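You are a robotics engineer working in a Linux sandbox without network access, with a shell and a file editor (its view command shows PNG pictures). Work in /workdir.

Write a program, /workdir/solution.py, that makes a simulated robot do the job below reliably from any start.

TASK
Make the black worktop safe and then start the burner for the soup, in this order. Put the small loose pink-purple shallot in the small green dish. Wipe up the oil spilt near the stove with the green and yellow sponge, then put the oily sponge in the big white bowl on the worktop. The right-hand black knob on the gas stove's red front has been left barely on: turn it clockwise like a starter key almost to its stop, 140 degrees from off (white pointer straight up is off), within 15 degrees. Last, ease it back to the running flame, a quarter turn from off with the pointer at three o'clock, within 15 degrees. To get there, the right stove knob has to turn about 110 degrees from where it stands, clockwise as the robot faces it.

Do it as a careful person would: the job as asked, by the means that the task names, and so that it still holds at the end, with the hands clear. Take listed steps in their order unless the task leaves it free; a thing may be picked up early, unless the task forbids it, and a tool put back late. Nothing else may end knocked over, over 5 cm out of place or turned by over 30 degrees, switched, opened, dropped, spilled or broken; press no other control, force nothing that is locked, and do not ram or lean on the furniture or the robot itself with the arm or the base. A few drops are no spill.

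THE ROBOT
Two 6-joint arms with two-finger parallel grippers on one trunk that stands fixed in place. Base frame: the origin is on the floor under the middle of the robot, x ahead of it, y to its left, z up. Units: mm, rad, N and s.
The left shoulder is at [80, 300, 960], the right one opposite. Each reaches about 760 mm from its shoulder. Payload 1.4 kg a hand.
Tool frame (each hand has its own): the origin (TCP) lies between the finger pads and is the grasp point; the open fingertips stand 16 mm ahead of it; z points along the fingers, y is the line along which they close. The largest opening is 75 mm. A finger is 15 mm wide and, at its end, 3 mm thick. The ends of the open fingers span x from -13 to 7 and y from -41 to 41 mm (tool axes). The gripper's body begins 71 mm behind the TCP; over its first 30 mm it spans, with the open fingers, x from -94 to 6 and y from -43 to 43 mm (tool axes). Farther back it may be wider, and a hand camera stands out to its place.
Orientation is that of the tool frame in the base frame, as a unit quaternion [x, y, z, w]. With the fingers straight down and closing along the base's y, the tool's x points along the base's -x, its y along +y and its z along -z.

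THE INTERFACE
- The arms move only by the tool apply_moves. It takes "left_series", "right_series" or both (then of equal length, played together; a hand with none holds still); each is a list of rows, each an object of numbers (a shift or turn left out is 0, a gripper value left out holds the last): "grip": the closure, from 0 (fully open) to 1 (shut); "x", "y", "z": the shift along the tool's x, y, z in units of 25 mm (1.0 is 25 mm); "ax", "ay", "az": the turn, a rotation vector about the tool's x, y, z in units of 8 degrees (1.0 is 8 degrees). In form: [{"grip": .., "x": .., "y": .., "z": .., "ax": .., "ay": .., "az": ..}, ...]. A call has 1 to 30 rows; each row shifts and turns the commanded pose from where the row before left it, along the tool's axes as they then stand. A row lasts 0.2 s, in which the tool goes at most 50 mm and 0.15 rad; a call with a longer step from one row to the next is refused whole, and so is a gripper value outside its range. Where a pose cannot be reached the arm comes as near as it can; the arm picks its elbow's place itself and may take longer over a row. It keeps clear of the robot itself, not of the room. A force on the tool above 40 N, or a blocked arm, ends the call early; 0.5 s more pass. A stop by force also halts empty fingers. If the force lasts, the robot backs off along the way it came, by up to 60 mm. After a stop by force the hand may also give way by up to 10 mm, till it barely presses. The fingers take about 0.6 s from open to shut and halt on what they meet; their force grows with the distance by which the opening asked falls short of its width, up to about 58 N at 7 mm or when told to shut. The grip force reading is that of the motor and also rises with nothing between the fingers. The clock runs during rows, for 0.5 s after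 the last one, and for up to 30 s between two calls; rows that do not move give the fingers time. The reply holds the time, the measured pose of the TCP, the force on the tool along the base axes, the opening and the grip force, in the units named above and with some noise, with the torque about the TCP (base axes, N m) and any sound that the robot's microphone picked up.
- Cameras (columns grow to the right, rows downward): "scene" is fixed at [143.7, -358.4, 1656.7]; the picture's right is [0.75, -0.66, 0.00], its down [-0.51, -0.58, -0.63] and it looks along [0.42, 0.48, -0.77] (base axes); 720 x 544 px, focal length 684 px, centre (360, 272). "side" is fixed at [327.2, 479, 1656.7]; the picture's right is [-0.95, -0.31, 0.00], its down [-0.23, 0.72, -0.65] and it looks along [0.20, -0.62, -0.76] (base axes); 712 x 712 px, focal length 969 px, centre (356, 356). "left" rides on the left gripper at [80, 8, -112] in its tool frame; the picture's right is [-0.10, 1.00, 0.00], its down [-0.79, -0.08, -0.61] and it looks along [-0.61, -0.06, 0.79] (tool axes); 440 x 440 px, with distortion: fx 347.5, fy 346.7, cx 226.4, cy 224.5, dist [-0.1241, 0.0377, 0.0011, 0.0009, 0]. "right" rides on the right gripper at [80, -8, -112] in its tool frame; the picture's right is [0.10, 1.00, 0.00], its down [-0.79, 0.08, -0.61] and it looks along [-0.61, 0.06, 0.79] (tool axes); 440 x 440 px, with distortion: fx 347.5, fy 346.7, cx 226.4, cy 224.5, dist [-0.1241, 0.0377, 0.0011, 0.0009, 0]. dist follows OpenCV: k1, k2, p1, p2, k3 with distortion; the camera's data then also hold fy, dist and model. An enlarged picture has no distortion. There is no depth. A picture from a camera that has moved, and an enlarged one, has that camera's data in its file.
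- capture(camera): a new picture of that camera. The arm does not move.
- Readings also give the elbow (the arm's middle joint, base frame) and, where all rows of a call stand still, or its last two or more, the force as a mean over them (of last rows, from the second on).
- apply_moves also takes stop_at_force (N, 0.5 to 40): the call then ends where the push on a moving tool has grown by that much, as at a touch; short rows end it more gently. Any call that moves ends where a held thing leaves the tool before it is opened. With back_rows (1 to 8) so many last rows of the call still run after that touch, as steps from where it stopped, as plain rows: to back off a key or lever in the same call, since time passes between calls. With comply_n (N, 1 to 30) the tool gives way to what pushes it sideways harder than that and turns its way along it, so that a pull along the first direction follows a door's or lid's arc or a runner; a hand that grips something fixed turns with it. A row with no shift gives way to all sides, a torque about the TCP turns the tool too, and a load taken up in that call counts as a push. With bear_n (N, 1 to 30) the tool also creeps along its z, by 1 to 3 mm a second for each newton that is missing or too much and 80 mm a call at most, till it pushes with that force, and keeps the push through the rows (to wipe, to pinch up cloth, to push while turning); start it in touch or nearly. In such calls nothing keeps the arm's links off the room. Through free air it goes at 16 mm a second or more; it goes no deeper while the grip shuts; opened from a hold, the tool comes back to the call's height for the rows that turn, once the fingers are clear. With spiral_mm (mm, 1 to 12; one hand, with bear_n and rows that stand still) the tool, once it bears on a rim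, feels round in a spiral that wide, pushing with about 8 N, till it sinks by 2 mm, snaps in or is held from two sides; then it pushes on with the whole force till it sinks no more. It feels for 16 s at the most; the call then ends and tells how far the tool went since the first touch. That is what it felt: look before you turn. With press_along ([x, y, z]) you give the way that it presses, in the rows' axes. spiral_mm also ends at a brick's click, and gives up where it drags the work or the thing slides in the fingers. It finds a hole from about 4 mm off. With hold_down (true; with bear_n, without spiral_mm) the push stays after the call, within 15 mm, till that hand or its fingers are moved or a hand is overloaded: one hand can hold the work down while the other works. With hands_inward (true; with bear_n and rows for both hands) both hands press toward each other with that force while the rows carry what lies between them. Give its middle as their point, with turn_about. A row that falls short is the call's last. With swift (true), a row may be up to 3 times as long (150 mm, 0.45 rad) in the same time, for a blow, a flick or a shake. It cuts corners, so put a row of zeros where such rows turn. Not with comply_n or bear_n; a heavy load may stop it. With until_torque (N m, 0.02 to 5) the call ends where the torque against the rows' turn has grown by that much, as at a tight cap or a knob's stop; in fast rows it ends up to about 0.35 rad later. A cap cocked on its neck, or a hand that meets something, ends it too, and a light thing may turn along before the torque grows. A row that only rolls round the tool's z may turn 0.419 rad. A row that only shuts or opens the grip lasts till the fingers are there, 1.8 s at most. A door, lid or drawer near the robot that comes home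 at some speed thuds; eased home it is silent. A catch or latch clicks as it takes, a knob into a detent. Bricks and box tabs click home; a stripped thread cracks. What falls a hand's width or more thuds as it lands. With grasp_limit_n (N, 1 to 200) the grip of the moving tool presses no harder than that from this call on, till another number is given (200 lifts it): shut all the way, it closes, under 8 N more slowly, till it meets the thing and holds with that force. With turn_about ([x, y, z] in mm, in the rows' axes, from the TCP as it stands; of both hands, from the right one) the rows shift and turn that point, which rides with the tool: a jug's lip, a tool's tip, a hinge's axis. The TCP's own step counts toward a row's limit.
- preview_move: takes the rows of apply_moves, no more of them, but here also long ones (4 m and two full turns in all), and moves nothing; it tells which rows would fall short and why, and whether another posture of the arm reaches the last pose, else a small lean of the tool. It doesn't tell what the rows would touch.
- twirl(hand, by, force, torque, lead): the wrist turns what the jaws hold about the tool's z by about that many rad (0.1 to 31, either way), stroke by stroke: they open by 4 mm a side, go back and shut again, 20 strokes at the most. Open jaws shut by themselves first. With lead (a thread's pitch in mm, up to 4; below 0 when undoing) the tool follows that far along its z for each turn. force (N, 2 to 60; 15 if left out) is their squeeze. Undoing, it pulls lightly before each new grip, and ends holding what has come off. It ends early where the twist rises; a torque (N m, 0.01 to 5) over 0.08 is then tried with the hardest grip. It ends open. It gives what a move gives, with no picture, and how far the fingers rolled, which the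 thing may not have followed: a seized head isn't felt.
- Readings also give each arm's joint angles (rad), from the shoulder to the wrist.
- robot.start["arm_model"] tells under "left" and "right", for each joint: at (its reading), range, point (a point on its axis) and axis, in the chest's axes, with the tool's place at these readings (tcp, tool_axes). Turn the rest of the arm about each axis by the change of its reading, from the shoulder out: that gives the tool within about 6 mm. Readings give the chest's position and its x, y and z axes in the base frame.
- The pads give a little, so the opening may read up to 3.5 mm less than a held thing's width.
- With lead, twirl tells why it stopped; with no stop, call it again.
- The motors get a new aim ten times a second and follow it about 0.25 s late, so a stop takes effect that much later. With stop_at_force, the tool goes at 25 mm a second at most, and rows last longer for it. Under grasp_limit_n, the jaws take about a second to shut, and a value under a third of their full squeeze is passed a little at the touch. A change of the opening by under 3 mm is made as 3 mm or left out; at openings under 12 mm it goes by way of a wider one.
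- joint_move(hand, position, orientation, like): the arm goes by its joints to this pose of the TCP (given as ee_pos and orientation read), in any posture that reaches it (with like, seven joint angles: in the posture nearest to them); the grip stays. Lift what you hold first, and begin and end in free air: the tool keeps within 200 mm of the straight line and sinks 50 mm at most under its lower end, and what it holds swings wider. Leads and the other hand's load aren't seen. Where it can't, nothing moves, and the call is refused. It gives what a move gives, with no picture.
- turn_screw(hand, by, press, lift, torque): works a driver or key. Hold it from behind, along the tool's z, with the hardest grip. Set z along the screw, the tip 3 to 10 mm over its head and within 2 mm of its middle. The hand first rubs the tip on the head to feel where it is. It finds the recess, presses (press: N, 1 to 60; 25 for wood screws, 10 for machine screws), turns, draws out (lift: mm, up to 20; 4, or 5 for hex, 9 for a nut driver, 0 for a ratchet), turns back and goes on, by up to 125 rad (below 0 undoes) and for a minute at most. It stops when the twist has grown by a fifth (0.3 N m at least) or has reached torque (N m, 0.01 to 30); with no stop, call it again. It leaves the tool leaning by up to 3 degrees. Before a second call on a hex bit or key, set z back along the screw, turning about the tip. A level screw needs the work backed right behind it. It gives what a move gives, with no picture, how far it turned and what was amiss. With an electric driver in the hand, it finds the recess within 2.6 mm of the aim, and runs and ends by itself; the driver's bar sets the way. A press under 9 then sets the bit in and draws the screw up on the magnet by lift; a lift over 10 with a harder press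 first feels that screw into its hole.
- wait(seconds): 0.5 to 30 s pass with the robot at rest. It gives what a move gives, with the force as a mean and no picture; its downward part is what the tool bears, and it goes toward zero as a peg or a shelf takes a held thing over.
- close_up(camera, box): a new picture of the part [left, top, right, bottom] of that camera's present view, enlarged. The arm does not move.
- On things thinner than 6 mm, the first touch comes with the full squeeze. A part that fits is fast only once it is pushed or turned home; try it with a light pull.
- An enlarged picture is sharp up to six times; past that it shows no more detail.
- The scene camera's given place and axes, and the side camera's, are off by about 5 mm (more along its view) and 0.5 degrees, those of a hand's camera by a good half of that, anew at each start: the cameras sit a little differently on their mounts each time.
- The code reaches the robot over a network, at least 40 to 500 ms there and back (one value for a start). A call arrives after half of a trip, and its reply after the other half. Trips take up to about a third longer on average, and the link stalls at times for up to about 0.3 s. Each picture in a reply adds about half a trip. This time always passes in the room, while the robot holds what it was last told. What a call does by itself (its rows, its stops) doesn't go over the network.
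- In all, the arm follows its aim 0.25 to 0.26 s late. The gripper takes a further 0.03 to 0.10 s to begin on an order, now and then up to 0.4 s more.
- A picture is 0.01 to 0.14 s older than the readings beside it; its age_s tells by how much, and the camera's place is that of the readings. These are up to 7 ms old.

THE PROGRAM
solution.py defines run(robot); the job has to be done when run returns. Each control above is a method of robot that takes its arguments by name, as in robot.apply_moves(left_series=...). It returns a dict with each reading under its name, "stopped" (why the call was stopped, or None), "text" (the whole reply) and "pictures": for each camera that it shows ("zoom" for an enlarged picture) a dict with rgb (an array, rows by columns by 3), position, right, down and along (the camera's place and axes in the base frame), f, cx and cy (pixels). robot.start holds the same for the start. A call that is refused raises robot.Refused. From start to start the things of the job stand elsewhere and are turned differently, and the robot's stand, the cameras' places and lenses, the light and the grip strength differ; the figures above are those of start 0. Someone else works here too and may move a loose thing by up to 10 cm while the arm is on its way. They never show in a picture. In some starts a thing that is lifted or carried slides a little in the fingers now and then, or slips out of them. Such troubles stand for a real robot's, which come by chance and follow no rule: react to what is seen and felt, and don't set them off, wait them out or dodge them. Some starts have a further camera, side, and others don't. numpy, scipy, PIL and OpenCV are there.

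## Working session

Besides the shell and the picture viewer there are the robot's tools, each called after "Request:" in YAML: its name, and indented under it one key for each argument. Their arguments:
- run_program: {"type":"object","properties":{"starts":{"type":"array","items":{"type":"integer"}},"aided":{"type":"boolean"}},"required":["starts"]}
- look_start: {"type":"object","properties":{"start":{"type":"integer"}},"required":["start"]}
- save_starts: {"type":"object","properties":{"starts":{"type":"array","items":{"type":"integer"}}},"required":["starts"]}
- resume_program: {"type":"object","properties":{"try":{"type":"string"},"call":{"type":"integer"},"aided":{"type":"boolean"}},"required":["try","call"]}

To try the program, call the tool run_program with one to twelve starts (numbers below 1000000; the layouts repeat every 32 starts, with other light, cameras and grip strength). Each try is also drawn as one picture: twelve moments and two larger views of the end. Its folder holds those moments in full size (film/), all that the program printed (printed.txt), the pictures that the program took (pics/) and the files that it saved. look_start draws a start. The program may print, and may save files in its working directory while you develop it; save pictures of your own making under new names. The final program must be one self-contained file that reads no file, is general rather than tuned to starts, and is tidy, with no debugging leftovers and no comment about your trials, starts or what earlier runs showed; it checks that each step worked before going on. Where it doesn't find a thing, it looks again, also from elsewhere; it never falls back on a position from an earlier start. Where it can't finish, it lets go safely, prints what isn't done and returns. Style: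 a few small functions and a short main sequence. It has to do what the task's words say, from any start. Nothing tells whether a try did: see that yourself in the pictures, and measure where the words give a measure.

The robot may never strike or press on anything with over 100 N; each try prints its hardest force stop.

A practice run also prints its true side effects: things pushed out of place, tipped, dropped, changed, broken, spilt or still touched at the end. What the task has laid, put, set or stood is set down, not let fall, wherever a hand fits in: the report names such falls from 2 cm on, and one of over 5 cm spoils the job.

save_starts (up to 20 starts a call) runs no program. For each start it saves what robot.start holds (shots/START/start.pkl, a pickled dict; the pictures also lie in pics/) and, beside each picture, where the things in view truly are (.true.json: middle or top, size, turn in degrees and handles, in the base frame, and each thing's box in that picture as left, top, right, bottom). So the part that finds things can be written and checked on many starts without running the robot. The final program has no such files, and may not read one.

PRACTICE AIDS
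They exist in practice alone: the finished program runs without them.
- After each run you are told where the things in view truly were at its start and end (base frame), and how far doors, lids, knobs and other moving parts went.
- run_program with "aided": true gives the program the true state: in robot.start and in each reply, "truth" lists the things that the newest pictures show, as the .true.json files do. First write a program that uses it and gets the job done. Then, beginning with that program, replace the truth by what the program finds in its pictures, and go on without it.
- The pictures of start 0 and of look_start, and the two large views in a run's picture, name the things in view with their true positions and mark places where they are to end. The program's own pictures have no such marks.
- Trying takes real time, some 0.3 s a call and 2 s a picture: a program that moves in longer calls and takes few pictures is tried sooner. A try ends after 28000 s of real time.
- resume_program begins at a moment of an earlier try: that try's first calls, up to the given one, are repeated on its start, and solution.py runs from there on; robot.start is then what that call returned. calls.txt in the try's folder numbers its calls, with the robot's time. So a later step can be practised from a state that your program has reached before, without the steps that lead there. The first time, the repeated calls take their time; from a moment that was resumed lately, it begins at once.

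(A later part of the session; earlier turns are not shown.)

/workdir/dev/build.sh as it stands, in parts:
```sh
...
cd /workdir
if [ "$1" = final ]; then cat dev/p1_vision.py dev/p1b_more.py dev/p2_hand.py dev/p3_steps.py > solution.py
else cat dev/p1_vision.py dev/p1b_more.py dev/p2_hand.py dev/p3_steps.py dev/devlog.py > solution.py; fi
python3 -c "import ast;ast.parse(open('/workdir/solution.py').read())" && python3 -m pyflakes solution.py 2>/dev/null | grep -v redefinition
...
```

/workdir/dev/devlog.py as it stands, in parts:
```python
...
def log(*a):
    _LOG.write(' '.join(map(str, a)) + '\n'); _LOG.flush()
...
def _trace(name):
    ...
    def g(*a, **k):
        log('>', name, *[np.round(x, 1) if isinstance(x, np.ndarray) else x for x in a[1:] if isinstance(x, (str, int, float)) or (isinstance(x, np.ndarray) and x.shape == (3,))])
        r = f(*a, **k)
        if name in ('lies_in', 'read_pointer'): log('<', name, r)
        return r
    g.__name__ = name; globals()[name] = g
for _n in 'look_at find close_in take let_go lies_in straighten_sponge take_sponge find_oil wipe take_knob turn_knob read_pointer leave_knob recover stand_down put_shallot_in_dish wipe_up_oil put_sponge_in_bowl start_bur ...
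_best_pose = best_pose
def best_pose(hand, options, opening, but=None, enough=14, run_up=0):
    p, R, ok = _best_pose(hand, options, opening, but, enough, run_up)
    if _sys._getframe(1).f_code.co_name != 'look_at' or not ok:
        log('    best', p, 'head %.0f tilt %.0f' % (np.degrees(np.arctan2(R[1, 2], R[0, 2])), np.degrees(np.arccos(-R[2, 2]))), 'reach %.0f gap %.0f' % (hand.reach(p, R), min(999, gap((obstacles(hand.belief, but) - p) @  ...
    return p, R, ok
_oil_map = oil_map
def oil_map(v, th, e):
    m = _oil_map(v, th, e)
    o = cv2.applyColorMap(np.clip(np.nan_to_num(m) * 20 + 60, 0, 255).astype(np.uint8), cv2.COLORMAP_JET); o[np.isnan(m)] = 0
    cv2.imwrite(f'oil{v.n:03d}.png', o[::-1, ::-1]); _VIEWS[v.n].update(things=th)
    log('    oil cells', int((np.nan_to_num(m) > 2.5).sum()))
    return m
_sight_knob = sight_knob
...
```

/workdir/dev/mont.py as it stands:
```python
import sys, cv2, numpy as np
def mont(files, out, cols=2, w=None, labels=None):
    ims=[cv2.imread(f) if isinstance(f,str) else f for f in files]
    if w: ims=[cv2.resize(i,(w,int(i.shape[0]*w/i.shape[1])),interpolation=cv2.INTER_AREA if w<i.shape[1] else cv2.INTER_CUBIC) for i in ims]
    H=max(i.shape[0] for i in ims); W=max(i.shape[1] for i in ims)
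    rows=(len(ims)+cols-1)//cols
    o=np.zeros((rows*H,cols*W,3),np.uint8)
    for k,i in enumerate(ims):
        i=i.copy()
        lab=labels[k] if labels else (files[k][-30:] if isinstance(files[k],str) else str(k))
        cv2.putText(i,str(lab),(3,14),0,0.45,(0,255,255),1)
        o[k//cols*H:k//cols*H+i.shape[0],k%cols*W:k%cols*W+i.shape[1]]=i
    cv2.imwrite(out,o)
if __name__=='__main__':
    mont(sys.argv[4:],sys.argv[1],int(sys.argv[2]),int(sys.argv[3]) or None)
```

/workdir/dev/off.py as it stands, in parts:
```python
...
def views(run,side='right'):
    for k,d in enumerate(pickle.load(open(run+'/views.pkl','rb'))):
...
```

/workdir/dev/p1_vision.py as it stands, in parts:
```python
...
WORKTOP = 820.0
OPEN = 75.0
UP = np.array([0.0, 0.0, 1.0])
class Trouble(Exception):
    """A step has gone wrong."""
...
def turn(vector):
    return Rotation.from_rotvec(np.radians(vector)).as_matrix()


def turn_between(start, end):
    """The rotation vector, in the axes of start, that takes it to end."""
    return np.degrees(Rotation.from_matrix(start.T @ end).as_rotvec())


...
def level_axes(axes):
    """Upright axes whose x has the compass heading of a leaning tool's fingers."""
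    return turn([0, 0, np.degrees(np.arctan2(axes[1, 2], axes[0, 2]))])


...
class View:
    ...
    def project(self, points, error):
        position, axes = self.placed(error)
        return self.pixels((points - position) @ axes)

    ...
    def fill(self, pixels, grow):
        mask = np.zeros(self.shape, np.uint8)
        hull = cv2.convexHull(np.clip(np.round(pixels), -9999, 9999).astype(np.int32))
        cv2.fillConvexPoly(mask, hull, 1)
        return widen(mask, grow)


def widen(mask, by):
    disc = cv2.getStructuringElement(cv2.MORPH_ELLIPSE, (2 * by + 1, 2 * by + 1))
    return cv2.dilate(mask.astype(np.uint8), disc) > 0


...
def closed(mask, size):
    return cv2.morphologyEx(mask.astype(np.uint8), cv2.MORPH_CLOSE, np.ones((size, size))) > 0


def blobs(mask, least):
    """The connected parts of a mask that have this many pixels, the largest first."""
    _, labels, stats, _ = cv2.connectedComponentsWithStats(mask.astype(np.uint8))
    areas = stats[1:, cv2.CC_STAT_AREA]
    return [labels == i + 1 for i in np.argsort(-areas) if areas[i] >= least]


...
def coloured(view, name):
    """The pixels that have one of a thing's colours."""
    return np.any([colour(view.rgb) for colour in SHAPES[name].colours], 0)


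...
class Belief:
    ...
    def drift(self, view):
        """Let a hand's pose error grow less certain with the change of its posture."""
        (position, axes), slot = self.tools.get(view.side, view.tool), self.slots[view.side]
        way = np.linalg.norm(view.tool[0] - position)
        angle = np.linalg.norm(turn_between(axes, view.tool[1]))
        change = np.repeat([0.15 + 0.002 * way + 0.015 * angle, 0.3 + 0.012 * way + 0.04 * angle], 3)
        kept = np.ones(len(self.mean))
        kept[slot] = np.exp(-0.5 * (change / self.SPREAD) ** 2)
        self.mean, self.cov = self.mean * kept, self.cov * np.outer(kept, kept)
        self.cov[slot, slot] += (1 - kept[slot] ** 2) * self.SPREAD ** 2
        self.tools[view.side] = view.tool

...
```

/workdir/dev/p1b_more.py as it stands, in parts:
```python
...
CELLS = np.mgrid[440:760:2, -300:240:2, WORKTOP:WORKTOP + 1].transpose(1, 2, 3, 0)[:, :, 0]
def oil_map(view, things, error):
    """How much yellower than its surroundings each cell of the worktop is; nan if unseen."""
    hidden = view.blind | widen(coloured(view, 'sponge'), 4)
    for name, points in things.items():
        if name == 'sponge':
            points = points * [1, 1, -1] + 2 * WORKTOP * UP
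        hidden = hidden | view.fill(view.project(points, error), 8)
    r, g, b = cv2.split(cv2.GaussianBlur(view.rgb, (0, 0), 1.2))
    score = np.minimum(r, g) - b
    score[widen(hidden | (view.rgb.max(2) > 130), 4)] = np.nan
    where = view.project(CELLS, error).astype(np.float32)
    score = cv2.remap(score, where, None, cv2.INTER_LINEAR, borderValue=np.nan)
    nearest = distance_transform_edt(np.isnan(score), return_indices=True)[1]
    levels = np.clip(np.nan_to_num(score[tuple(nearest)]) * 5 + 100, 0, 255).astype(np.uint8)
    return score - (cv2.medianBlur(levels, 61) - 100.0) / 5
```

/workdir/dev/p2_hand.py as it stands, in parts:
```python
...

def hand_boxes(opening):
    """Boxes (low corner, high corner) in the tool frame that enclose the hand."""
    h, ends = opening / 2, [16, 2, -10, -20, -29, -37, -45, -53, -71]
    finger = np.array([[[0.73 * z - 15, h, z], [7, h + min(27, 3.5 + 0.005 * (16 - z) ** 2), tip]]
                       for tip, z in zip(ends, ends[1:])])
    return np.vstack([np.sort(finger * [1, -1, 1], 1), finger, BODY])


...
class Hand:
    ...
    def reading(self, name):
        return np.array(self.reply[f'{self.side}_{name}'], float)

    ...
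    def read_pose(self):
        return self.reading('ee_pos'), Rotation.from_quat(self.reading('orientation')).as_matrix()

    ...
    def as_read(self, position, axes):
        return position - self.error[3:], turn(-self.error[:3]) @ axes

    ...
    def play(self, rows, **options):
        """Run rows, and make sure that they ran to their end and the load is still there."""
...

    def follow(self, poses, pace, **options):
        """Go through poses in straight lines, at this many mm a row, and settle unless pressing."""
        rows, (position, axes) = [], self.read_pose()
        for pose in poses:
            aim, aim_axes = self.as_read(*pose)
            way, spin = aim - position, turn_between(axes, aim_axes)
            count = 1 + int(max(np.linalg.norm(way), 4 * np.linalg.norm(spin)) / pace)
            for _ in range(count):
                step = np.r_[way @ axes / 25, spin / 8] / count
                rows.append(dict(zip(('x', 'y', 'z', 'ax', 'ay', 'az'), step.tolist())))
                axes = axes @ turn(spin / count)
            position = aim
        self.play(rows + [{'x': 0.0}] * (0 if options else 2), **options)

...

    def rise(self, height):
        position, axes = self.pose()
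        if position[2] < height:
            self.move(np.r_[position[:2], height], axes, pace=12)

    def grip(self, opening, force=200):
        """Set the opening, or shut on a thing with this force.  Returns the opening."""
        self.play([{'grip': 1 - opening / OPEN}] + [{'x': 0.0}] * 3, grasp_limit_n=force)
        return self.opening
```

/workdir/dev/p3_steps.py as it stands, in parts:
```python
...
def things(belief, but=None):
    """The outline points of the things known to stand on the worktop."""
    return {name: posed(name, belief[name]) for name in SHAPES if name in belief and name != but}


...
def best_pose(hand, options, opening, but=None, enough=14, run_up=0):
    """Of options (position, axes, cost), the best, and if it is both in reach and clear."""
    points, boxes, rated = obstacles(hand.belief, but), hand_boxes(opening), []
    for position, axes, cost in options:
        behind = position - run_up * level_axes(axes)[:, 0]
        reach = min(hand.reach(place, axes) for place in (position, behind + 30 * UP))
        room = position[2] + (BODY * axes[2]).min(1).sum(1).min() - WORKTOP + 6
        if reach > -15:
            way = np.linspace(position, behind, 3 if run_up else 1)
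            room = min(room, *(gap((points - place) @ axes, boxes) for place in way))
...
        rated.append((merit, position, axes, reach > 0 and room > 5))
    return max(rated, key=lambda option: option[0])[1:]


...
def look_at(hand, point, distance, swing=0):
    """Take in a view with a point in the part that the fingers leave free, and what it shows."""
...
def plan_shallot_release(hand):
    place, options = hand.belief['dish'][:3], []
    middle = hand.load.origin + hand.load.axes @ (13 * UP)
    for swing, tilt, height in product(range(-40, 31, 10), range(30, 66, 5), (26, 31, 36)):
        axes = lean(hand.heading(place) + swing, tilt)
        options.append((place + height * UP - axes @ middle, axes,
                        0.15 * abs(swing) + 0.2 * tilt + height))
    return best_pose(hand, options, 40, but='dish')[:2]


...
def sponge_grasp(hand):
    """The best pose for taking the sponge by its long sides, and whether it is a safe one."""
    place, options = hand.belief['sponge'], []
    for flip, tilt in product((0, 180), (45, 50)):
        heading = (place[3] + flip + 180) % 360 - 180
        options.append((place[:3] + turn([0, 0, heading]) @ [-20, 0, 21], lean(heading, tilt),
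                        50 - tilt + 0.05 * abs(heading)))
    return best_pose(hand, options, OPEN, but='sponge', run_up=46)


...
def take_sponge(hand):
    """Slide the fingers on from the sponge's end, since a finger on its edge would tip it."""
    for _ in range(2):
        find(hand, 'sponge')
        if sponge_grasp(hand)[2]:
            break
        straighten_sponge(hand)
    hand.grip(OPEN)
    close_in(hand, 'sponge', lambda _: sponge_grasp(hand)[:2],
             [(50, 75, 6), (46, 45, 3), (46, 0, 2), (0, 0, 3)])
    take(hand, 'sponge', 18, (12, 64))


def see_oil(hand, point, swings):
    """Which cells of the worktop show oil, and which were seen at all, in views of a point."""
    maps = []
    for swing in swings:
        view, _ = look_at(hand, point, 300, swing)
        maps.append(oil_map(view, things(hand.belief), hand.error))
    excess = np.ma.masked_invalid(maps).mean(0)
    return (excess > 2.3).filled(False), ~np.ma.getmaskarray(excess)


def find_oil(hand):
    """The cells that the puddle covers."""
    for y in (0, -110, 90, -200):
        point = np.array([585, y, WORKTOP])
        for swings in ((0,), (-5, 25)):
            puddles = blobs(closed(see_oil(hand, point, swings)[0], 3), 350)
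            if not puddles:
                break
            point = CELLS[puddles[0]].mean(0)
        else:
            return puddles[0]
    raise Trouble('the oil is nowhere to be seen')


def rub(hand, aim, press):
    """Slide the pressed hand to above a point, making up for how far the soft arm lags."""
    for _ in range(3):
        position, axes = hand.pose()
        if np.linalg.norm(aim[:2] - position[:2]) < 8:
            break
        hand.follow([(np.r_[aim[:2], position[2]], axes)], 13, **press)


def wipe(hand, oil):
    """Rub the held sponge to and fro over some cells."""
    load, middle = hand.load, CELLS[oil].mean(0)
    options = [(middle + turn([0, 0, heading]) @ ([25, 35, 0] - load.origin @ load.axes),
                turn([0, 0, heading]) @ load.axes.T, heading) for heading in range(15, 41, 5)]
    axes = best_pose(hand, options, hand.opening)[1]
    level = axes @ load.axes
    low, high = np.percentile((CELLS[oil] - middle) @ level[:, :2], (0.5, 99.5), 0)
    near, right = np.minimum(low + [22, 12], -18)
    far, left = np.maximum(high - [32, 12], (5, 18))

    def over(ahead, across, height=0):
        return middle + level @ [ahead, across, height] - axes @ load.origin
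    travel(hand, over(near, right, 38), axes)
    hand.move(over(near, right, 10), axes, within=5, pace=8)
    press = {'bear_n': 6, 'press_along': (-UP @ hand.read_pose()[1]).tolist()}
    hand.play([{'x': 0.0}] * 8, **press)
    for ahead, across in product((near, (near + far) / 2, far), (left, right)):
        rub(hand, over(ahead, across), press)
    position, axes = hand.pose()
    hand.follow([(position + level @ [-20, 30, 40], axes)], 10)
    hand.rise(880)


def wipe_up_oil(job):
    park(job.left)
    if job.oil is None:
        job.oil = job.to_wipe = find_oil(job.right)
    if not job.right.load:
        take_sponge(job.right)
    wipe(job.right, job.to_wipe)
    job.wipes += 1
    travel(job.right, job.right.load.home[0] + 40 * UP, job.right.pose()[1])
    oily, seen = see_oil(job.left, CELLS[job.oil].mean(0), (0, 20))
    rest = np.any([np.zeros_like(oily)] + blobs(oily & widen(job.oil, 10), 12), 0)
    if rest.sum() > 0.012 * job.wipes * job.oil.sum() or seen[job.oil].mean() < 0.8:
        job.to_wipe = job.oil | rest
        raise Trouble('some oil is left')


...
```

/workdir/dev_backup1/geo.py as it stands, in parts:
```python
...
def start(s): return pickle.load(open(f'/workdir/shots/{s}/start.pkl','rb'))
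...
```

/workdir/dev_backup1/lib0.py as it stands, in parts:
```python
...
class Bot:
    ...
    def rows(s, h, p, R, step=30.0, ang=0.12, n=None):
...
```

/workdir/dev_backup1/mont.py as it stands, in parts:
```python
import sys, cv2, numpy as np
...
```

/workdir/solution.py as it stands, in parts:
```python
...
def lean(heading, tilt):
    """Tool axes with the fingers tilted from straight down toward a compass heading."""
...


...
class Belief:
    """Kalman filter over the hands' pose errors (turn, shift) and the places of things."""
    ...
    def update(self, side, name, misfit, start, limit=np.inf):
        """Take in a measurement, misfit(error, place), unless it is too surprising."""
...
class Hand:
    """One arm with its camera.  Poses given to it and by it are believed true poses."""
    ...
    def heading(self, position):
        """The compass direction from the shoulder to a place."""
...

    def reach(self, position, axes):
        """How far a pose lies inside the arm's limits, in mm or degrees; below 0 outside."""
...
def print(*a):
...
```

```bash
cd /workdir/runs && awk '/> take shallot/{f=1} f' 010_start3/log.txt | cut -c1-200 | sed -n 37,50p; grep "#22 \|#28 " 010_start3/log.txt | cut -c95-500; echo; awk '/> close_in sponge/{f=1} f' 010_start0/log.txt | cut -c1-170 | sed 's/{.*}//' | head -18;  rm -f ../dev/m1.png; python3 ../dev/mont.py ../dev/m1.png 4 330 010_start3/v00{5,6,7,8}.jpg 010_start0/v01{4,5,6}.jpg 010_start0/v021.jpg
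```

```text
> let_go 40 900
  #32 t=42.1 r n=4 {'grasp_limit_n': 200} p=[732.7, -200.0, 850.0] F=[4.0, 0.0, 1.0] T=[-0.02, 0.1, 0.02] w=38.5 g=0.0 
      TRUTH shallot [ 744 -205  838]
      TRUTH sauce dish [ 732 -202  831]
  #33 t=44.1 r n=7  p=[717.4, -200.2, 863.5] F=[9.5, 1.4, -2.1] T=[-0.01, 0.11, 0.02] w=38.5 g=0.0 
      TRUTH shallot [ 729 -207  850]
      TRUTH sauce dish [ 717 -203  843]
  #34 t=45.7 r n=5  p=[722.4, -196.7, 890.3] F=[6.2, 1.3, -0.6] T=[0.03, 0.02, 0.01] w=38.5 g=0.1 
      TRUTH shallot [ 737 -202  878]
      TRUTH sauce dish [ 725 -199  871]
  #35 t=47.1 r n=4  p=[722.4, -195.2, 917.5] F=[-7.3, -2.4, -1.8] T=[0.06, -0.12, 0.02] w=38.5 g=0.0 
      TRUTH shallot [ 736 -201  906]
      TRUTH sauce dish [ 724 -197  898]
  #36 t=48.2 r n=3  p=[720.1, -196.5, 902.5] F=[1.1, -0.2, -0.5] T=[0.05, 0.02, 0.0] w=38.5 g=0.0 
11.5 right hand out of reach, approached as far as the arm can: row 2 (row 2: the arm is stretched; short by 7.0 mm and 0.0 rad)
=11.3 right hand out of reach, approached as far as the arm can: row 1 (row 1: the arm is stretched; short by 6.0 mm and 0.017 rad)

> close_in sponge
    best [ 517. -196.  841.] head 7 tilt 50 reach 67 gap 68 True
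  #45 t=79.7 r n=18  p=[466.6, -207.7, 926.4] F=[0.2, -1.5, 2.1] T=[0.0, 0.07, 0.08] w=74.9 g=0.1 
  #46 t=81.2 r n=4  p=[466.9, -204.6, 915.4] F=[-0.7, -1.0, 1.3] T=[0.04, 0.05, 0.02] w=74.9 g=0.1 
    view 13 r [ 0.3  2.8  1.7  0.2 -1.3 -5. ] spo*[ 536 -192    6]d[2 4] dis[ 645 -203]d[0 4] bow[712 -46]d[-7  4]
  #48 t=83.7 r n=6  p=[472.1, -199.1, 891.7] F=[0.6, 0.5, 2.1] T=[-0.07, 0.04, 0.0] w=74.9 g=0.0 
    view 14 r [ 0.1  2.8  1.8  0.2 -1.3 -5. ] spo*[ 536 -192    6]d[2 4] dis[ 645 -203]d[0 4] bow[712 -46]d[-7  4]
  #50 t=86.5 r n=8  p=[470.7, -198.6, 846.9] F=[-0.1, 0.0, 3.2] T=[-0.05, 0.05, -0.01] w=74.9 g=0.0 
    view 15 r [ 0.1  2.8  1.8  0.2 -1.3 -5. ] spo[ 536 -192    6]d[2 4] dis[ 645 -203]d[0 4] bow[712 -46]d[-7  4]
  #52 t=89.2 r n=8  p=[475.8, -199.9, 838.7] F=[-27.0, -0.8, 23.1] T=[-0.82, 0.25, -0.88] w=74.9 g=0.1 
    view 16 r [ 0.1  2.8  1.8  0.2 -1.3 -5. ] spo[ 536 -192    6]d[2 4] dis[ 645 -203]d[0 4] bow[712 -46]d[-7  4]
> take sponge 18
  #54 t=96.3 r n=4  p=[477.7, -211.4, 838.6] F=[-25.0, -2.9, 21.7] T=[-0.25, 0.2, -0.15] w=34.6 g=12.3 
      TRUTH sponge [ 540 -207  836]
  #55 t=98.1 r n=5  p=[502.7, -200.2, 863.9] F=[2.5, 0.9, -2.2] T=[-0.08, 0.08, -0.04] w=14.8 g=0.2 
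      TRUTH shallot [ 665 -206  839]
      TRUTH sauce dish [ 655 -207  831]
      TRUTH sponge [ 566 -198  842]
```

View /workdir/dev/m1.png

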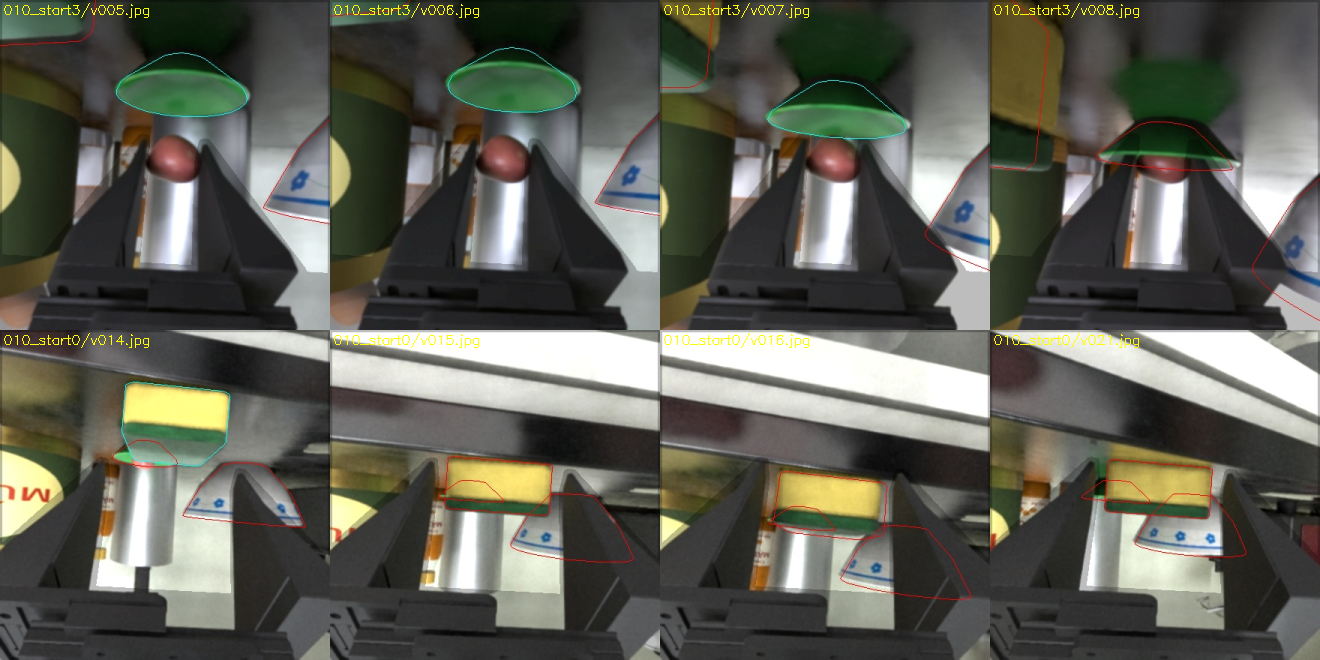

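```bash
cd /workdir/runs && awk '/> wipe$/{f=1} f' 010_start2/log.txt | grep -v TRUTH | cut -c1-130 | sed 's/{.*}//' | head -22; awk '/> wipe$/{f=1} f' 010_start30/log.txt | awk '/TRUTH/{printf " %s", $0; next} {printf "\n%s", substr($0,1,90)}' | sed 's/{.*}//; s/  */ /g' | head -28; ls 010_start30/oil* 010_start0/oil* | tr '\n' ' ' | sed 's/010_start//g'
```

```text
> wipe
    best [620.3  -8.5 839.1] head 15 tilt 50 reach 58 gap 55 True
  #59 t=93.6 r n=18  p=[597.6, -96.3, 887.3] F=[-2.9, -0.2, -0.1] T=[-0.02, 0.01, -0.05] w=25.8 g=14.4 
  #60 t=95.6 r n=7  p=[602.6, -93.2, 864.4] F=[0.9, 0.1, 1.9] T=[0.03, 0.06, -0.05] w=25.8 g=14.4 
  #61 t=97.0 r n=4  p=[600.2, -94.1, 854.2] F=[0.3, -0.6, 1.2] T=[-0.04, 0.06, -0.06] w=25.8 g=14.4 
  #62 t=99.2 r n=8  p=[605.3, -91.7, 847.6] F=[0.4, 0.5, 4.1] T=[-0.01, 0.13, 0.0] w=25.9 g=15.1 
  #63 t=101.0 r n=6  p=[590.6, -37.9, 846.5] F=[-3.3, -5.1, 4.5] T=[-0.12, 0.14, 0.12] w=25.9 g=15.4 
  #64 t=102.0 r n=2  p=[583.0, -20.1, 847.6] F=[1.6, -1.8, 5.3] T=[-0.12, 0.15, 0.13] w=25.9 g=15.2 
  #65 t=103.8 r n=6  p=[597.7, -49.6, 843.0] F=[1.0, 5.1, 4.3] T=[0.04, 0.18, -0.09] w=26.0 g=16.0 
  #66 t=105.2 r n=4  p=[603.3, -96.2, 843.1] F=[2.1, 4.4, 5.0] T=[0.03, 0.17, -0.15] w=26.0 g=15.8 
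  #67 t=106.9 r n=6  p=[606.3, -69.1, 839.4] F=[-5.3, -6.8, 9.7] T=[-0.1, 0.1, 0.11] w=26.2 g=16.9 
  #68 t=108.3 r n=4  p=[593.2, -23.1, 842.6] F=[-4.6, -7.5, 7.9] T=[-0.07, -0.01, 0.16] w=26.2 g=15.9 
  #69 t=110.1 r n=6  p=[602.6, -41.8, 839.8] F=[2.5, 4.9, 6.4] T=[-0.03, 0.2, -0.07] w=26.2 g=17.1 
  #70 t=111.5 r n=4  p=[609.3, -83.0, 840.6] F=[1.0, 6.5, 6.5] T=[0.07, 0.19, -0.15] w=26.2 g=16.0 
  #71 t=112.3 r n=1  p=[610.4, -92.3, 841.0] F=[3.5, 5.9, 5.1] T=[0.09, 0.15, -0.13] w=26.2 g=16.3 
  #72 t=114.1 r n=6  p=[616.1, -67.0, 837.0] F=[-6.4, -7.0, 12.5] T=[-0.05, 0.12, 0.09] w=26.3 g=17.5 
  #73 t=115.5 r n=4  p=[606.7, -29.8, 839.6] F=[-1.7, -6.9, 10.4] T=[-0.15, 0.11, 0.12] w=26.3 g=17.0 
  #74 t=116.2 r n=1  p=[601.3, -18.4, 841.2] F=[-1.7, -6.4, 9.9] T=[-0.15, 0.13, 0.19] w=26.2 g=16.5 
  #75 t=118.0 r n=6  p=[611.3, -36.2, 838.0] F=[0.8, 4.6, 7.4] T=[-0.03, 0.19, -0.05] w=26.3 g=18.6 
  #76 t=120.1 r n=5  p=[624.6, -66.6, 854.9] F=[0.2, 1.6, 1.0] T=[0.13, -0.07, 0.04] w=25.8 g=14.7 stopped in row 5 (
!! Trying again, as the right arm was stopped: stopped in row 5 (right hand): the arm was blocked; the commanded pose is now the m
> recover

> wipe
 best [557.8 -10.1 841.9] head 15 tilt 50 reach 71 gap 63 True
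 #69 t=108.2 r n=14 p=[534.4, -89.5, 904.9] F=[-3.6, -2.4, 0.1] T=[-0.01, -0.02, 0.06] w TRUTH sponge [554 -93 884]
 #70 t=109.4 r n=3 p=[531.9, -89.3, 889.7] F=[-4.2, -2.3, 0.0] T=[0.02, -0.01, 0.07] w=2 TRUTH sponge [552 -93 868]
 #71 t=111.2 r n=6 p=[533.8, -86.9, 867.1] F=[-0.6, 0.3, 1.9] T=[-0.08, 0.06, 0.06] w=26 TRUTH sponge [554 -91 846]
 #72 t=112.3 r n=3 p=[531.9, -87.4, 862.8] F=[0.1, -1.4, 2.1] T=[-0.08, 0.08, 0.04] w=26 TRUTH sponge [552 -92 842]
 #73 t=114.5 r n=8 p=[536.9, -85.4, 856.4] F=[-2.7, -1.0, 4.2] T=[-0.1, 0.1 TRUTH sponge [556 -90 838]
 #74 t=116.3 r n=6 p=[524.6, -34.8, 854.6] F=[-4.8, -6.7, 5.4] T=[-0.1, 0.0 TRUTH sponge [548 -44 838]
 #75 t=117.2 r n=2 p=[516.3, -18.8, 855.6] F=[3.3, -2.3, 5.8] T=[-0.15, 0.1 TRUTH sponge [540 -29 839]
 #76 t=119.0 r n=6 p=[531.1, -46.8, 852.0] F=[1.5, 6.8, 5.8] T=[-0.04, 0.17 TRUTH sponge [550 -45 837]
 #77 t=120.4 r n=4 p=[537.8, -87.2, 852.8] F=[3.0, 6.6, 4.9] T=[0.0, 0.21, TRUTH sponge [558 -83 838]
 #78 t=122.2 r n=6 p=[539.1, -63.7, 847.0] F=[-4.5, -7.0, 10.3] T=[-0.11, 0 TRUTH sponge [562 -73 836]
 #79 t=123.5 r n=4 p=[524.9, -22.0, 848.7] F=[-1.4, -8.1, 9.1] T=[-0.12, 0. TRUTH sponge [551 -34 838]
 #80 t=125.3 r n=6 p=[535.1, -38.1, 846.5] F=[-2.2, 3.0, 9.0] T=[-0.08, 0.2 TRUTH sponge [555 -38 836]
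 #81 t=126.7 r n=4 p=[545.4, -77.1, 849.1] F=[0.7, 6.6, 6.8] T=[0.04, 0.21, TRUTH sponge [566 -73 837]
 #82 t=127.5 r n=1 p=[545.5, -88.1, 850.1] F=[2.2, 6.2, 5.0] T=[0.02, 0.2, TRUTH sponge [566 -83 838]
 #83 t=129.3 r n=6 p=[549.1, -64.5, 844.0] F=[-6.8, -7.5, 12.5] T=[-0.12, 0 TRUTH sponge [572 -74 835]
 #84 t=130.7 r n=4 p=[536.1, -22.5, 845.5] F=[-2.8, -9.2, 11.4] T=[-0.18, 0 TRUTH sponge [562 -35 836]
 #85 t=132.3 r n=5 p=[544.9, -36.3, 845.3] F=[-4.7, 1.1, 11.1] T=[-0.1, 0.1 TRUTH sponge [566 -37 836]
 #86 t=133.6 r n=4 p=[554.9, -68.8, 847.0] F=[-0.3, 7.3, 6.9] T=[0.01, 0.24 TRUTH sponge [575 -64 837]
 #87 t=134.6 r n=2 p=[556.0, -82.8, 848.3] F=[2.4, 7.0, 7.7] T=[0.04, 0.18, TRUTH sponge [577 -78 838]
 #88 t=136.8 r n=8 p=[534.3, -85.4, 856.7] F=[4.6, 2.3, 1.6] T=[-0.02, 0.02, 0.04] w=26. TRUTH sponge [558 -88 840]
 #89 t=138.3 r n=5 p=[519.1, -92.4, 860.3] F=[1.3, 0.4, -0.1] T=[0.06, -0.02, 0.04] w=26 TRUTH sponge [540 -96 840]
 #90 t=139.9 r n=5 p=[521.6, -92.0, 867.4] F=[1.9, 1.5, -2.2] T=[-0.01, 0.05, 0.01] w=26 TRUTH sponge [542 -96 845]
 #91 t=141.5 r n=5 p=[533.5, -86.2, 890.9] F=[0.3, 1.5, -2.8] T=[-0.03, 0.06, 0.02] w=26 TRUTH sponge [555 -89 869]
 #92 t=144.7 r n=13 p=[538.8, -288.2, 898.0] F=[2.0, 1.0, -1.5] T=[0.03, -0.04, -0.05] w TRUTH sponge [ 559 -283 877]
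> look_at [563. -44.9 820. ] 300 0
0/oil009.png 0/oil010.png 0/oil011.png 0/oil023.png 0/oil024.png 0/oil025.png 0/oil026.png 0/oil027.png 0/oil028.png 0/oil029.png 0/oil030.png 0/oil031.png 0/oil032.png 30/oil010.png 30/oil011.png 30/oil012.png 30/oil021.png 30/oil022.png 30/oil023.png 30/oil024.png 30/oil025.png 30/oil026.png 30/oil027.png 30/oil028.png 30/oil029.png 30/oil030.png 30/oil031.png 30/oil032.png 
```

```bash
cd /workdir/runs && rm -f ../dev/m1.png; python3 - <<'E'
import cv2,numpy as np
def row(run,ids):
    a=[cv2.resize(cv2.imread(f'{run}/v{i:03d}.jpg')[0:200,100:340],(300,250),interpolation=cv2.INTER_CUBIC) for i in ids]
    b=[cv2.resize(cv2.imread(f'{run}/oil{i:03d}.png')[60:160,80:200],(300,250),interpolation=cv2.INTER_NEAREST) for i in ids]
    return np.vstack([np.hstack(a),np.hstack(b)])
cv2.imwrite('../dev/m1.png',np.vstack([row('010_start30',[11,21,22,32]),row('010_start0',[10,23,24,32])]))
E
```

```text
(no output)
```

View /workdir/dev/m1.png

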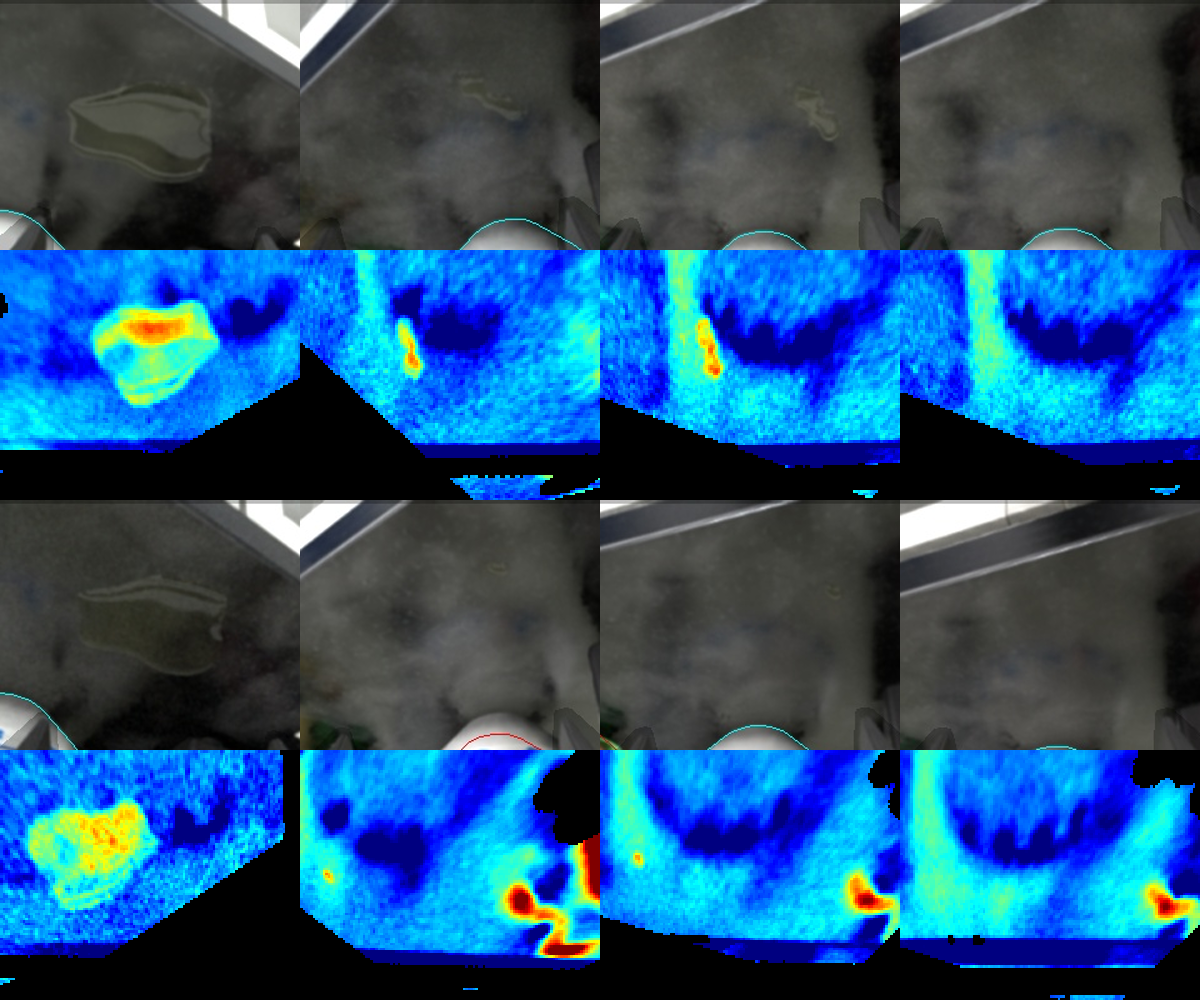

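```bash
cd /workdir && cat dev/off.py && cat > dev/t12.py <<'E'
import sys,pickle,runpy,numpy as np,cv2
sys.path.insert(0,'/workdir/dev'); import geo
G=runpy.run_path('/workdir/solution.py'); globals().update({k:v for k,v in G.items() if not k.startswith('__')})
class R: pass
r=R(); r.start=geo.start(0); b=Belief()
for side in ('left','right'):
    h=Hand(r,side,b)
    for P in ([555,0,820],[605,-50,820],[555,-50,820],[605,0,820]):
        P=np.array(P,float); out=[]
        for d in (220,260,300):
            for tilt in range(0,40,2):
                A=lean(h.heading(P),tilt); eye=P-d*A@[-0.3,0,0.95]; p=eye-A@[80,0,-112]
                if h.reach(p,A)>5: out.append((d,tilt,p.round().tolist())); break
        print(side,P,out)
E
python3 dev/t12.py
```

```text
import sys,pickle,time,glob; sys.path.insert(0,'/workdir/dev')
import os
exec(''.join(open(f'/workdir/dev/{p}.py').read() for p in ('p1_vision','p1b_more') if os.path.exists(f'/workdir/dev/{p}.py')))
from mont import mont
np.set_printoptions(suppress=True,precision=1,linewidth=220)
NM={'sponge':'sponge','dish':'sauce dish','shallot':'shallot','bowl':'noodle bowl','bag':'bag of garlic'}
def views(run,side='right'):
    for k,d in enumerate(pickle.load(open(run+'/views.pkl','rb'))):
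        if side in (None,d['side']): yield k,View(d['side'],d['pic'],*d['tool'],d['opening'],d['mount']),d
def draw(v,B,seen,gain=1.3):
    o=np.clip(v.rgb[...,::-1]*gain,0,255).astype(np.uint8).copy(); o[v.blind]=o[v.blind]//4*3
    for n in B.slots:
        if n in SHAPES: cv2.polylines(o,[cv2.convexHull(np.round(np.clip(v.project(posed(n,B[n]),B[v.side]),-9999,9999)).astype(np.int32))],True,(255,255,0) if n in seen else (0,0,255))
    return o
left [555.   0. 820.] [(220, 26, [529.0, 16.0, 913.0]), (260, 24, [510.0, 28.0, 944.0]), (300, 22, [492.0, 38.0, 977.0])]
left [605. -50. 820.] [(220, 36, [567.0, -25.0, 907.0]), (260, 34, [543.0, -10.0, 933.0]), (300, 32, [521.0, 4.0, 961.0])]
left [555. -50. 820.] [(220, 30, [525.0, -29.0, 911.0]), (260, 28, [505.0, -14.0, 940.0]), (300, 26, [486.0, -1.0, 971.0])]
left [605.   0. 820.] [(220, 32, [570.0, 19.0, 910.0]), (260, 30, [547.0, 32.0, 938.0]), (300, 28, [526.0, 43.0, 968.0])]
right [555.   0. 820.] [(220, 26, [529.0, -16.0, 913.0]), (260, 24, [510.0, -28.0, 944.0]), (300, 22, [492.0, -38.0, 977.0])]
right [605. -50. 820.] [(220, 30, [572.0, -65.0, 911.0]), (260, 26, [553.0, -74.0, 942.0]), (300, 26, [528.0, -85.0, 971.0])]
right [555. -50. 820.] [(220, 22, [534.0, -61.0, 915.0]), (260, 20, [515.0, -70.0, 948.0]), (300, 20, [494.0, -81.0, 979.0])]
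right [605.   0. 820.] [(220, 32, [570.0, -19.0, 910.0]), (260, 30, [547.0, -32.0, 938.0]), (300, 28, [526.0, -43.0, 968.0])]
```

```bash
cd /workdir && cat > dev/t13.py <<'E'
exec(open('/workdir/dev/off.py').read())
def raw(view, things, error):
    hidden = view.blind | widen(coloured(view, 'sponge'), 4)
    for name, points in things.items():
        hidden = hidden | view.fill(view.project(points, error), 8)
    r, g, b = cv2.split(cv2.GaussianBlur(view.rgb, (0, 0), 1.2))
    score = np.minimum(r, g) - b
    score[widen(hidden | (view.rgb.max(2) > 130), 4)] = np.nan
    where = view.project(CELLS, error).astype(np.float32)
    return cv2.remap(score, where, None, cv2.INTER_LINEAR, borderValue=np.nan)
def bg(score,k):
    nearest = distance_transform_edt(np.isnan(score), return_indices=True)[1]
    levels = np.clip(np.nan_to_num(score[tuple(nearest)]) * 5 + 100, 0, 255).astype(np.uint8)
    return (cv2.medianBlur(levels, k) - 100.0) / 5
for run in sys.argv[1:]:
    V=[(k,v,d) for k,v,d in views('runs/'+run,None) if 'things' in d]
    R=[(k,v,d) for k,v,d in V if v.side=='right'][-2:]; L=[x for x in V if x[1].side=='left']
    m=np.ma.masked_invalid([oil_map(v,d['things'],d['after']) for k,v,d in R]).mean(0); oil=blobs(closed((m>2.3).filled(False),3),350)[0]; zone=widen(oil,10)
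    print(run,'oil',oil.sum(),'mean excess %.1f'%m[oil].mean(), 'grey',np.median(R[0][1].rgb[50:150,150:300]).round())
    for a,b in zip(L[::2],L[1::2]):
        S=[raw(v,d['things'],d['after']) for k,v,d in (a,b)]
        out=f'  {a[0]} seen %.2f'%(~np.isnan(S).all(0))[oil].mean()
        for name,E in (('61',[s-bg(s,61) for s in S]),('21',[s-np.maximum(bg(s,61),bg(s,21)) for s in S])):
            E=np.ma.masked_invalid(E)
            for op in ('mean','min'):
                e=getattr(E,op)(0).filled(0)
                out+=f' | {name}{op} max {e[zone].max():.1f} '+' '.join(str(sum(int(x.sum()) for x in blobs((e>t)&zone,8))) for t in (1.8,2.3))
        print(out)
E
python3 dev/t13.py 009_start30 010_start0 010_start30
```

```text
009_start30 oil 1267 mean excess 3.2 grey 45.0
  16 seen 1.00 | 61mean max 7.6 608 382 | 61min max 6.5 356 245 | 21mean max 5.8 232 218 | 21min max 5.1 186 142
  18 seen 1.00 | 61mean max 7.7 487 269 | 61min max 7.1 264 174 | 21mean max 6.8 159 148 | 21min max 6.3 149 135
  20 seen 1.00 | 61mean max 7.4 512 341 | 61min max 7.0 314 172 | 21mean max 6.4 135 126 | 21min max 6.1 130 115
  22 seen 1.00 | 61mean max 7.3 416 200 | 61min max 7.2 269 140 | 21mean max 6.3 129 117 | 21min max 6.2 121 109
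  24 seen 1.00 | 61mean max 6.5 305 131 | 61min max 6.3 170 117 | 21mean max 5.6 120 106 | 21min max 5.3 112 99
  26 seen 1.00 | 61mean max 6.8 381 177 | 61min max 6.7 250 108 | 21mean max 5.9 90 80 | 21min max 5.8 81 72
010_start0 oil 1250 mean excess 3.6 grey 36.0
  23 seen 1.00 | 61mean max 4.2 131 54 | 61min max 2.5 48 0 | 21mean max 2.9 22 0 | 21min max 1.1 0 0
  25 seen 1.00 | 61mean max 2.8 448 140 | 61min max 2.7 280 38 | 21mean max 1.0 0 0 | 21min max 1.0 0 0
  27 seen 1.00 | 61mean max 2.7 476 103 | 61min max 2.5 197 0 | 21mean max 1.0 0 0 | 21min max 0.9 0 0
  29 seen 1.00 | 61mean max 2.8 465 102 | 61min max 2.7 208 18 | 21mean max 1.0 0 0 | 21min max 0.9 0 0
  31 seen 1.00 | 61mean max 2.7 456 126 | 61min max 2.5 217 13 | 21mean max 0.9 0 0 | 21min max 0.7 0 0
010_start30 oil 1158 mean excess 3.4 grey 47.0
  21 seen 1.00 | 61mean max 6.5 353 190 | 61min max 6.3 182 132 | 21mean max 4.9 130 116 | 21min max 4.7 117 101
  23 seen 1.00 | 61mean max 3.4 307 140 | 61min max 3.2 196 70 | 21mean max 1.3 0 0 | 21min max 1.2 0 0
  25 seen 1.00 | 61mean max 3.0 200 44 | 61min max 2.9 111 24 | 21mean max 1.3 0 0 | 21min max 1.0 0 0
  27 seen 1.00 | 61mean max 2.9 273 65 | 61min max 2.9 146 9 | 21mean max 1.2 0 0 | 21min max 1.1 0 0
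  29 seen 1.00 | 61mean max 3.2 332 174 | 61min max 2.8 216 71 | 21mean max 1.6 0 0 | 21min max 1.0 0 0
  31 seen 1.00 | 61mean max 3.3 280 119 | 61min max 3.2 154 23 | 21mean max 1.4 0 0 | 21min max 1.2 0 0
```

```bash
cd /workdir && python3 - <<'E'
p='dev/p1_vision.py'; s=open(p).read()
s=s.replace("change = np.repeat([0.15 + 0.002 * way + 0.015 * angle, 0.3 + 0.012 * way + 0.04 * angle], 3)",
            "change = np.repeat([0.2 + 0.002 * way + 0.015 * angle, 1 + 0.012 * way + 0.04 * angle], 3)")
open(p,'w').write(s)

p='dev/p1b_more.py'; s=open(p).read()
s=s.replace('''    """How much yellower than its surroundings each cell of the worktop is; nan if unseen."""''',
'''    """How much yellower each cell is than its wide and its close surroundings; nan if unseen."""''')
s=s.replace('''    return score - (cv2.medianBlur(levels, 61) - 100.0) / 5
''','''    wide, close = (score - (cv2.medianBlur(levels, size) - 100.0) / 5 for size in (61, 21))
    return wide, np.minimum(wide, close)
''')
open(p,'w').write(s)

p='dev/p2_hand.py'; s=open(p).read()
old=s[s.index("    def follow("):s.index("    def rise(")]
new='''    def follow(self, poses, pace, rest=2):
        """Go through poses in straight lines, at this many mm a row, and rest for some rows."""
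        rows, (position, axes) = [], self.read_pose()
        for pose in poses:
            aim, aim_axes = self.as_read(*pose)
            way, spin = aim - position, turn_between(axes, aim_axes)
            count = 1 + int(max(np.linalg.norm(way), 4 * np.linalg.norm(spin)) / pace)
            for _ in range(count):
                step = np.r_[way @ axes / 25, spin / 8] / count
                rows.append(dict(zip(('x', 'y', 'z', 'ax', 'ay', 'az'), step.tolist())))
                axes = axes @ turn(spin / count)
            position = aim
        self.play(rows + [STILL] * rest)

    def move(self, position, axes, within=6.0, pace=25.0):
        """Go to a pose and make up for the joints' give, but yield to what is in the way."""
        owed = np.zeros(3)
        for done in range(5):
            now, now_axes = self.pose()
            off = np.linalg.norm(turn_between(now_axes, axes))
            if np.linalg.norm(position - now) < within and off < 0.5 + within / 2:
                return
            if done:
                owed += position - now
                if np.linalg.norm(self.reading('ft_force')) > 24:
                    self.follow([(now - owed, axes)], 12)
                    raise Trouble(f'the {self.side} hand has met something')
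            if done < 4:
                self.follow([(position, axes)], pace)

'''
s=s.replace(old,new)
s=s.replace("self.play([{'grip': 1 - opening / OPEN}] + [{'x': 0.0}] * 3,","self.play([{'grip': 1 - opening / OPEN}] + [STILL] * 3,")
s=s.replace("\n\ndef hand_boxes(","\nSTILL = {'x': 0.0}\n\n\ndef hand_boxes(").replace("-96]]])\n\nSTILL","-96]]])\nSTILL")
open(p,'w').write(s)

p='dev/p3_steps.py'; s=open(p).read()
s=s.replace('''        merit = 4 * min(reach, enough / 2) + 3 * min(room, enough) - cost - 1000 * (reach <= -15)
        rated.append((merit, position, axes, reach > 0 and room > 5))''',
'''        merit = (3 * min(reach, 8) + 0.7 * min(reach, 25) + 3 * min(room, 4) + 3 * min(room, enough)
                 - cost - 1000 * (reach <= -15))
        rated.append((merit, position, axes, reach > 2 and room > 5))''')
old=s[s.index("    for swing, tilt, height in product(range(-40, 31, 10)"):s.index("    return best_pose(hand, options, 40, but='dish')")]
new='''    for swing, tilt, height, ahead in product(range(-40, 31, 10), range(30, 66, 5), (30, 35), (0, -5)):
        axes = lean(hand.heading(place) + swing, tilt)
        options.append((place + level_axes(axes) @ [ahead, 0, height] - axes @ middle, axes,
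                        0.15 * abs(swing) + 0.2 * tilt + height - 0.4 * ahead))
'''
s=s.replace(old,new)
s=s.replace("@ [-20, 0, 21], lean(heading, tilt),","@ [-20, 0, 23], lean(heading, tilt),")
s=s.replace("[(50, 75, 6), (46, 45, 3), (46, 0, 2), (0, 0, 3)]","[(50, 75, 6), (46, 43, 3), (46, 11, 2), (0, 0, 3)]")
old=s[s.index("def see_oil("):s.index("def wipe(hand")]
new='''def see_oil(hand, point, swings):
    """The oil maps' mean over some views of a point, masked where none of them shows a cell."""
    maps = []
    for swing in swings:
        view, _ = look_at(hand, point, 300, swing)
        maps.append(oil_map(view, things(hand.belief), hand.error))
    return np.ma.masked_invalid(maps).mean(0)


def find_oil(hand):
    """The cells that the puddle covers."""
    for y in (0, -110, 90, -200):
        point = np.array([585, y, WORKTOP])
        for swings in ((0,), (-5, 25)):
            puddles = blobs(closed(see_oil(hand, point, swings)[0].filled(0) > 2.3, 3), 350)
            if not puddles:
                break
            point = CELLS[puddles[0]].mean(0)
        else:
            return puddles[0]
    raise Trouble('the oil is nowhere to be seen')


def oil_left(hand, puddle):
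    """The cells at a wiped puddle that still show oil, or that cannot be seen to be clean."""
    wide, close = see_oil(hand, CELLS[puddle].mean(0), (0, 20))
    if (wide.filled(np.inf)[puddle] > 2.3).mean() > 0.4:
        return puddle
    return np.any([np.zeros_like(puddle)] + blobs((close.filled(0) > 2) & widen(puddle, 10), 8), 0)


def rub(hand, aim):
    """Slide the pressed hand to above a point, making up for how far the soft arm lags."""
    for _ in range(3):
        position, axes = hand.pose()
        if np.linalg.norm(aim[:2] - position[:2]) < 8:
            break
        hand.follow([(np.r_[aim[:2], position[2]], axes)], 13, rest=0)


'''
s=s.replace(old,new)
s=s.replace("np.minimum(low + [22, 12], -18)","np.minimum(low + [22, -2], (-18, -30))").replace("np.maximum(high - [32, 12], (5, 18))","np.maximum(high - [28, -8], (5, 30))")
s=s.replace("@ ([25, 35, 0] - load.origin","@ ([20, 50, 0] - load.origin")
old=s[s.index("    press = {'bear_n': 6"):s.index("    hand.rise(880)\n\n\ndef wipe_up_oil")]
new='''    hand.play([STILL] * 8, bear_n=6, press_along=(-UP @ hand.read_pose()[1]).tolist())
    for ahead, across in product((near, (near + far) / 2, far), (left, right)):
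        rub(hand, over(ahead, across))
    position, axes = hand.pose()
    hand.follow([(position + level @ [0, 20, 45], axes)], 10)
'''
s=s.replace(old,new)
old=s[s.index("    oily, seen = see_oil(job.left"):s.index("        job.to_wipe = job.oil | rest")]
new='''    rest = oil_left(job.left, job.oil)
    if rest.sum() > 0.01 * (job.wipes - 1) * job.oil.sum():
'''
s=s.replace(old,new)
open(p,'w').write(s)
p='dev/devlog.py'; s=open(p).read()
s=s.replace("    m = _oil_map(v, th, e)\n","    M = _oil_map(v, th, e); m = M[v.side == 'left']\n").replace("> 2.5).sum()))\n    return m","> 2.5).sum()))\n    return M")
s=s.replace("if name in ('lies_in', 'read_pointer'): log('<', name, r)","if name in ('lies_in', 'read_pointer'): log('<', name, r)\n        if name in ('oil_left', 'find_oil'): log('<', name, r.sum(), CELLS[r].mean(0) if r.any() else '')")
s=s.replace("take_sponge find_oil wipe","take_sponge find_oil oil_left wipe")
open(p,'w').write(s)
E
dev/build.sh; for s in 0 2 3 30; do (python3 dev/mock.py $s 2>&1 | tail -5; grep "best" /tmp/mock/log.txt | sed -n '2p;$p') ; done
```

```text
1231 solution.py
  mock: shallot in dish off [2. 0.]
  mock: drop shallot fall 12
  mock: sponge in bowl off [-6. -2.]
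  mock: drop sponge fall 35
0 calls 67 pics 33 t 115 cpu 5 oil 0 knob 137 90
    best [ 632.7 -211.1  857.2] head 9 tilt 35 reach 38 gap 29 True
    best [687.  -61.2 896.4] head 21 tilt 60 reach 38 gap 7 True
  mock: shallot in dish off [-0. -0.]
  mock: drop shallot fall 13
  mock: sponge in bowl off [-4.  3.]
  mock: drop sponge fall 40
2 calls 67 pics 33 t 118 cpu 5 oil 0 knob 138 89
    best [ 710.3 -259.3  855.3] head 34 tilt 55 reach 20 gap 22 True
    best [ 734.9 -108.7  899.1] head 16 tilt 65 reach 21 gap 6 True
  mock: shallot in dish off [ 1. -0.]
  mock: drop shallot fall 13
  mock: sponge in bowl off [-20.  -7.]
  mock: drop sponge fall 10
3 calls 68 pics 33 t 115 cpu 5 oil 0 knob 139 89
    best [ 709.1 -200.2  855. ] head -12 tilt 55 reach 30 gap 22 True
    best [720.6 -65.9 869.2] head 20 tilt 65 reach 28 gap -2 False
  mock: shallot in dish off [-2. -0.]
  mock: drop shallot fall 12
  mock: sponge in bowl off [ 1. -0.]
  mock: drop sponge fall 24
30 calls 74 pics 36 t 127 cpu 6 oil 0 knob 139 92
    best [ 663.2 -250.8  856.6] head 5 tilt 40 reach 33 gap 16 True
    best [ 695.5 -107.   888.3] head 17 tilt 55 reach 29 gap 6 True
```

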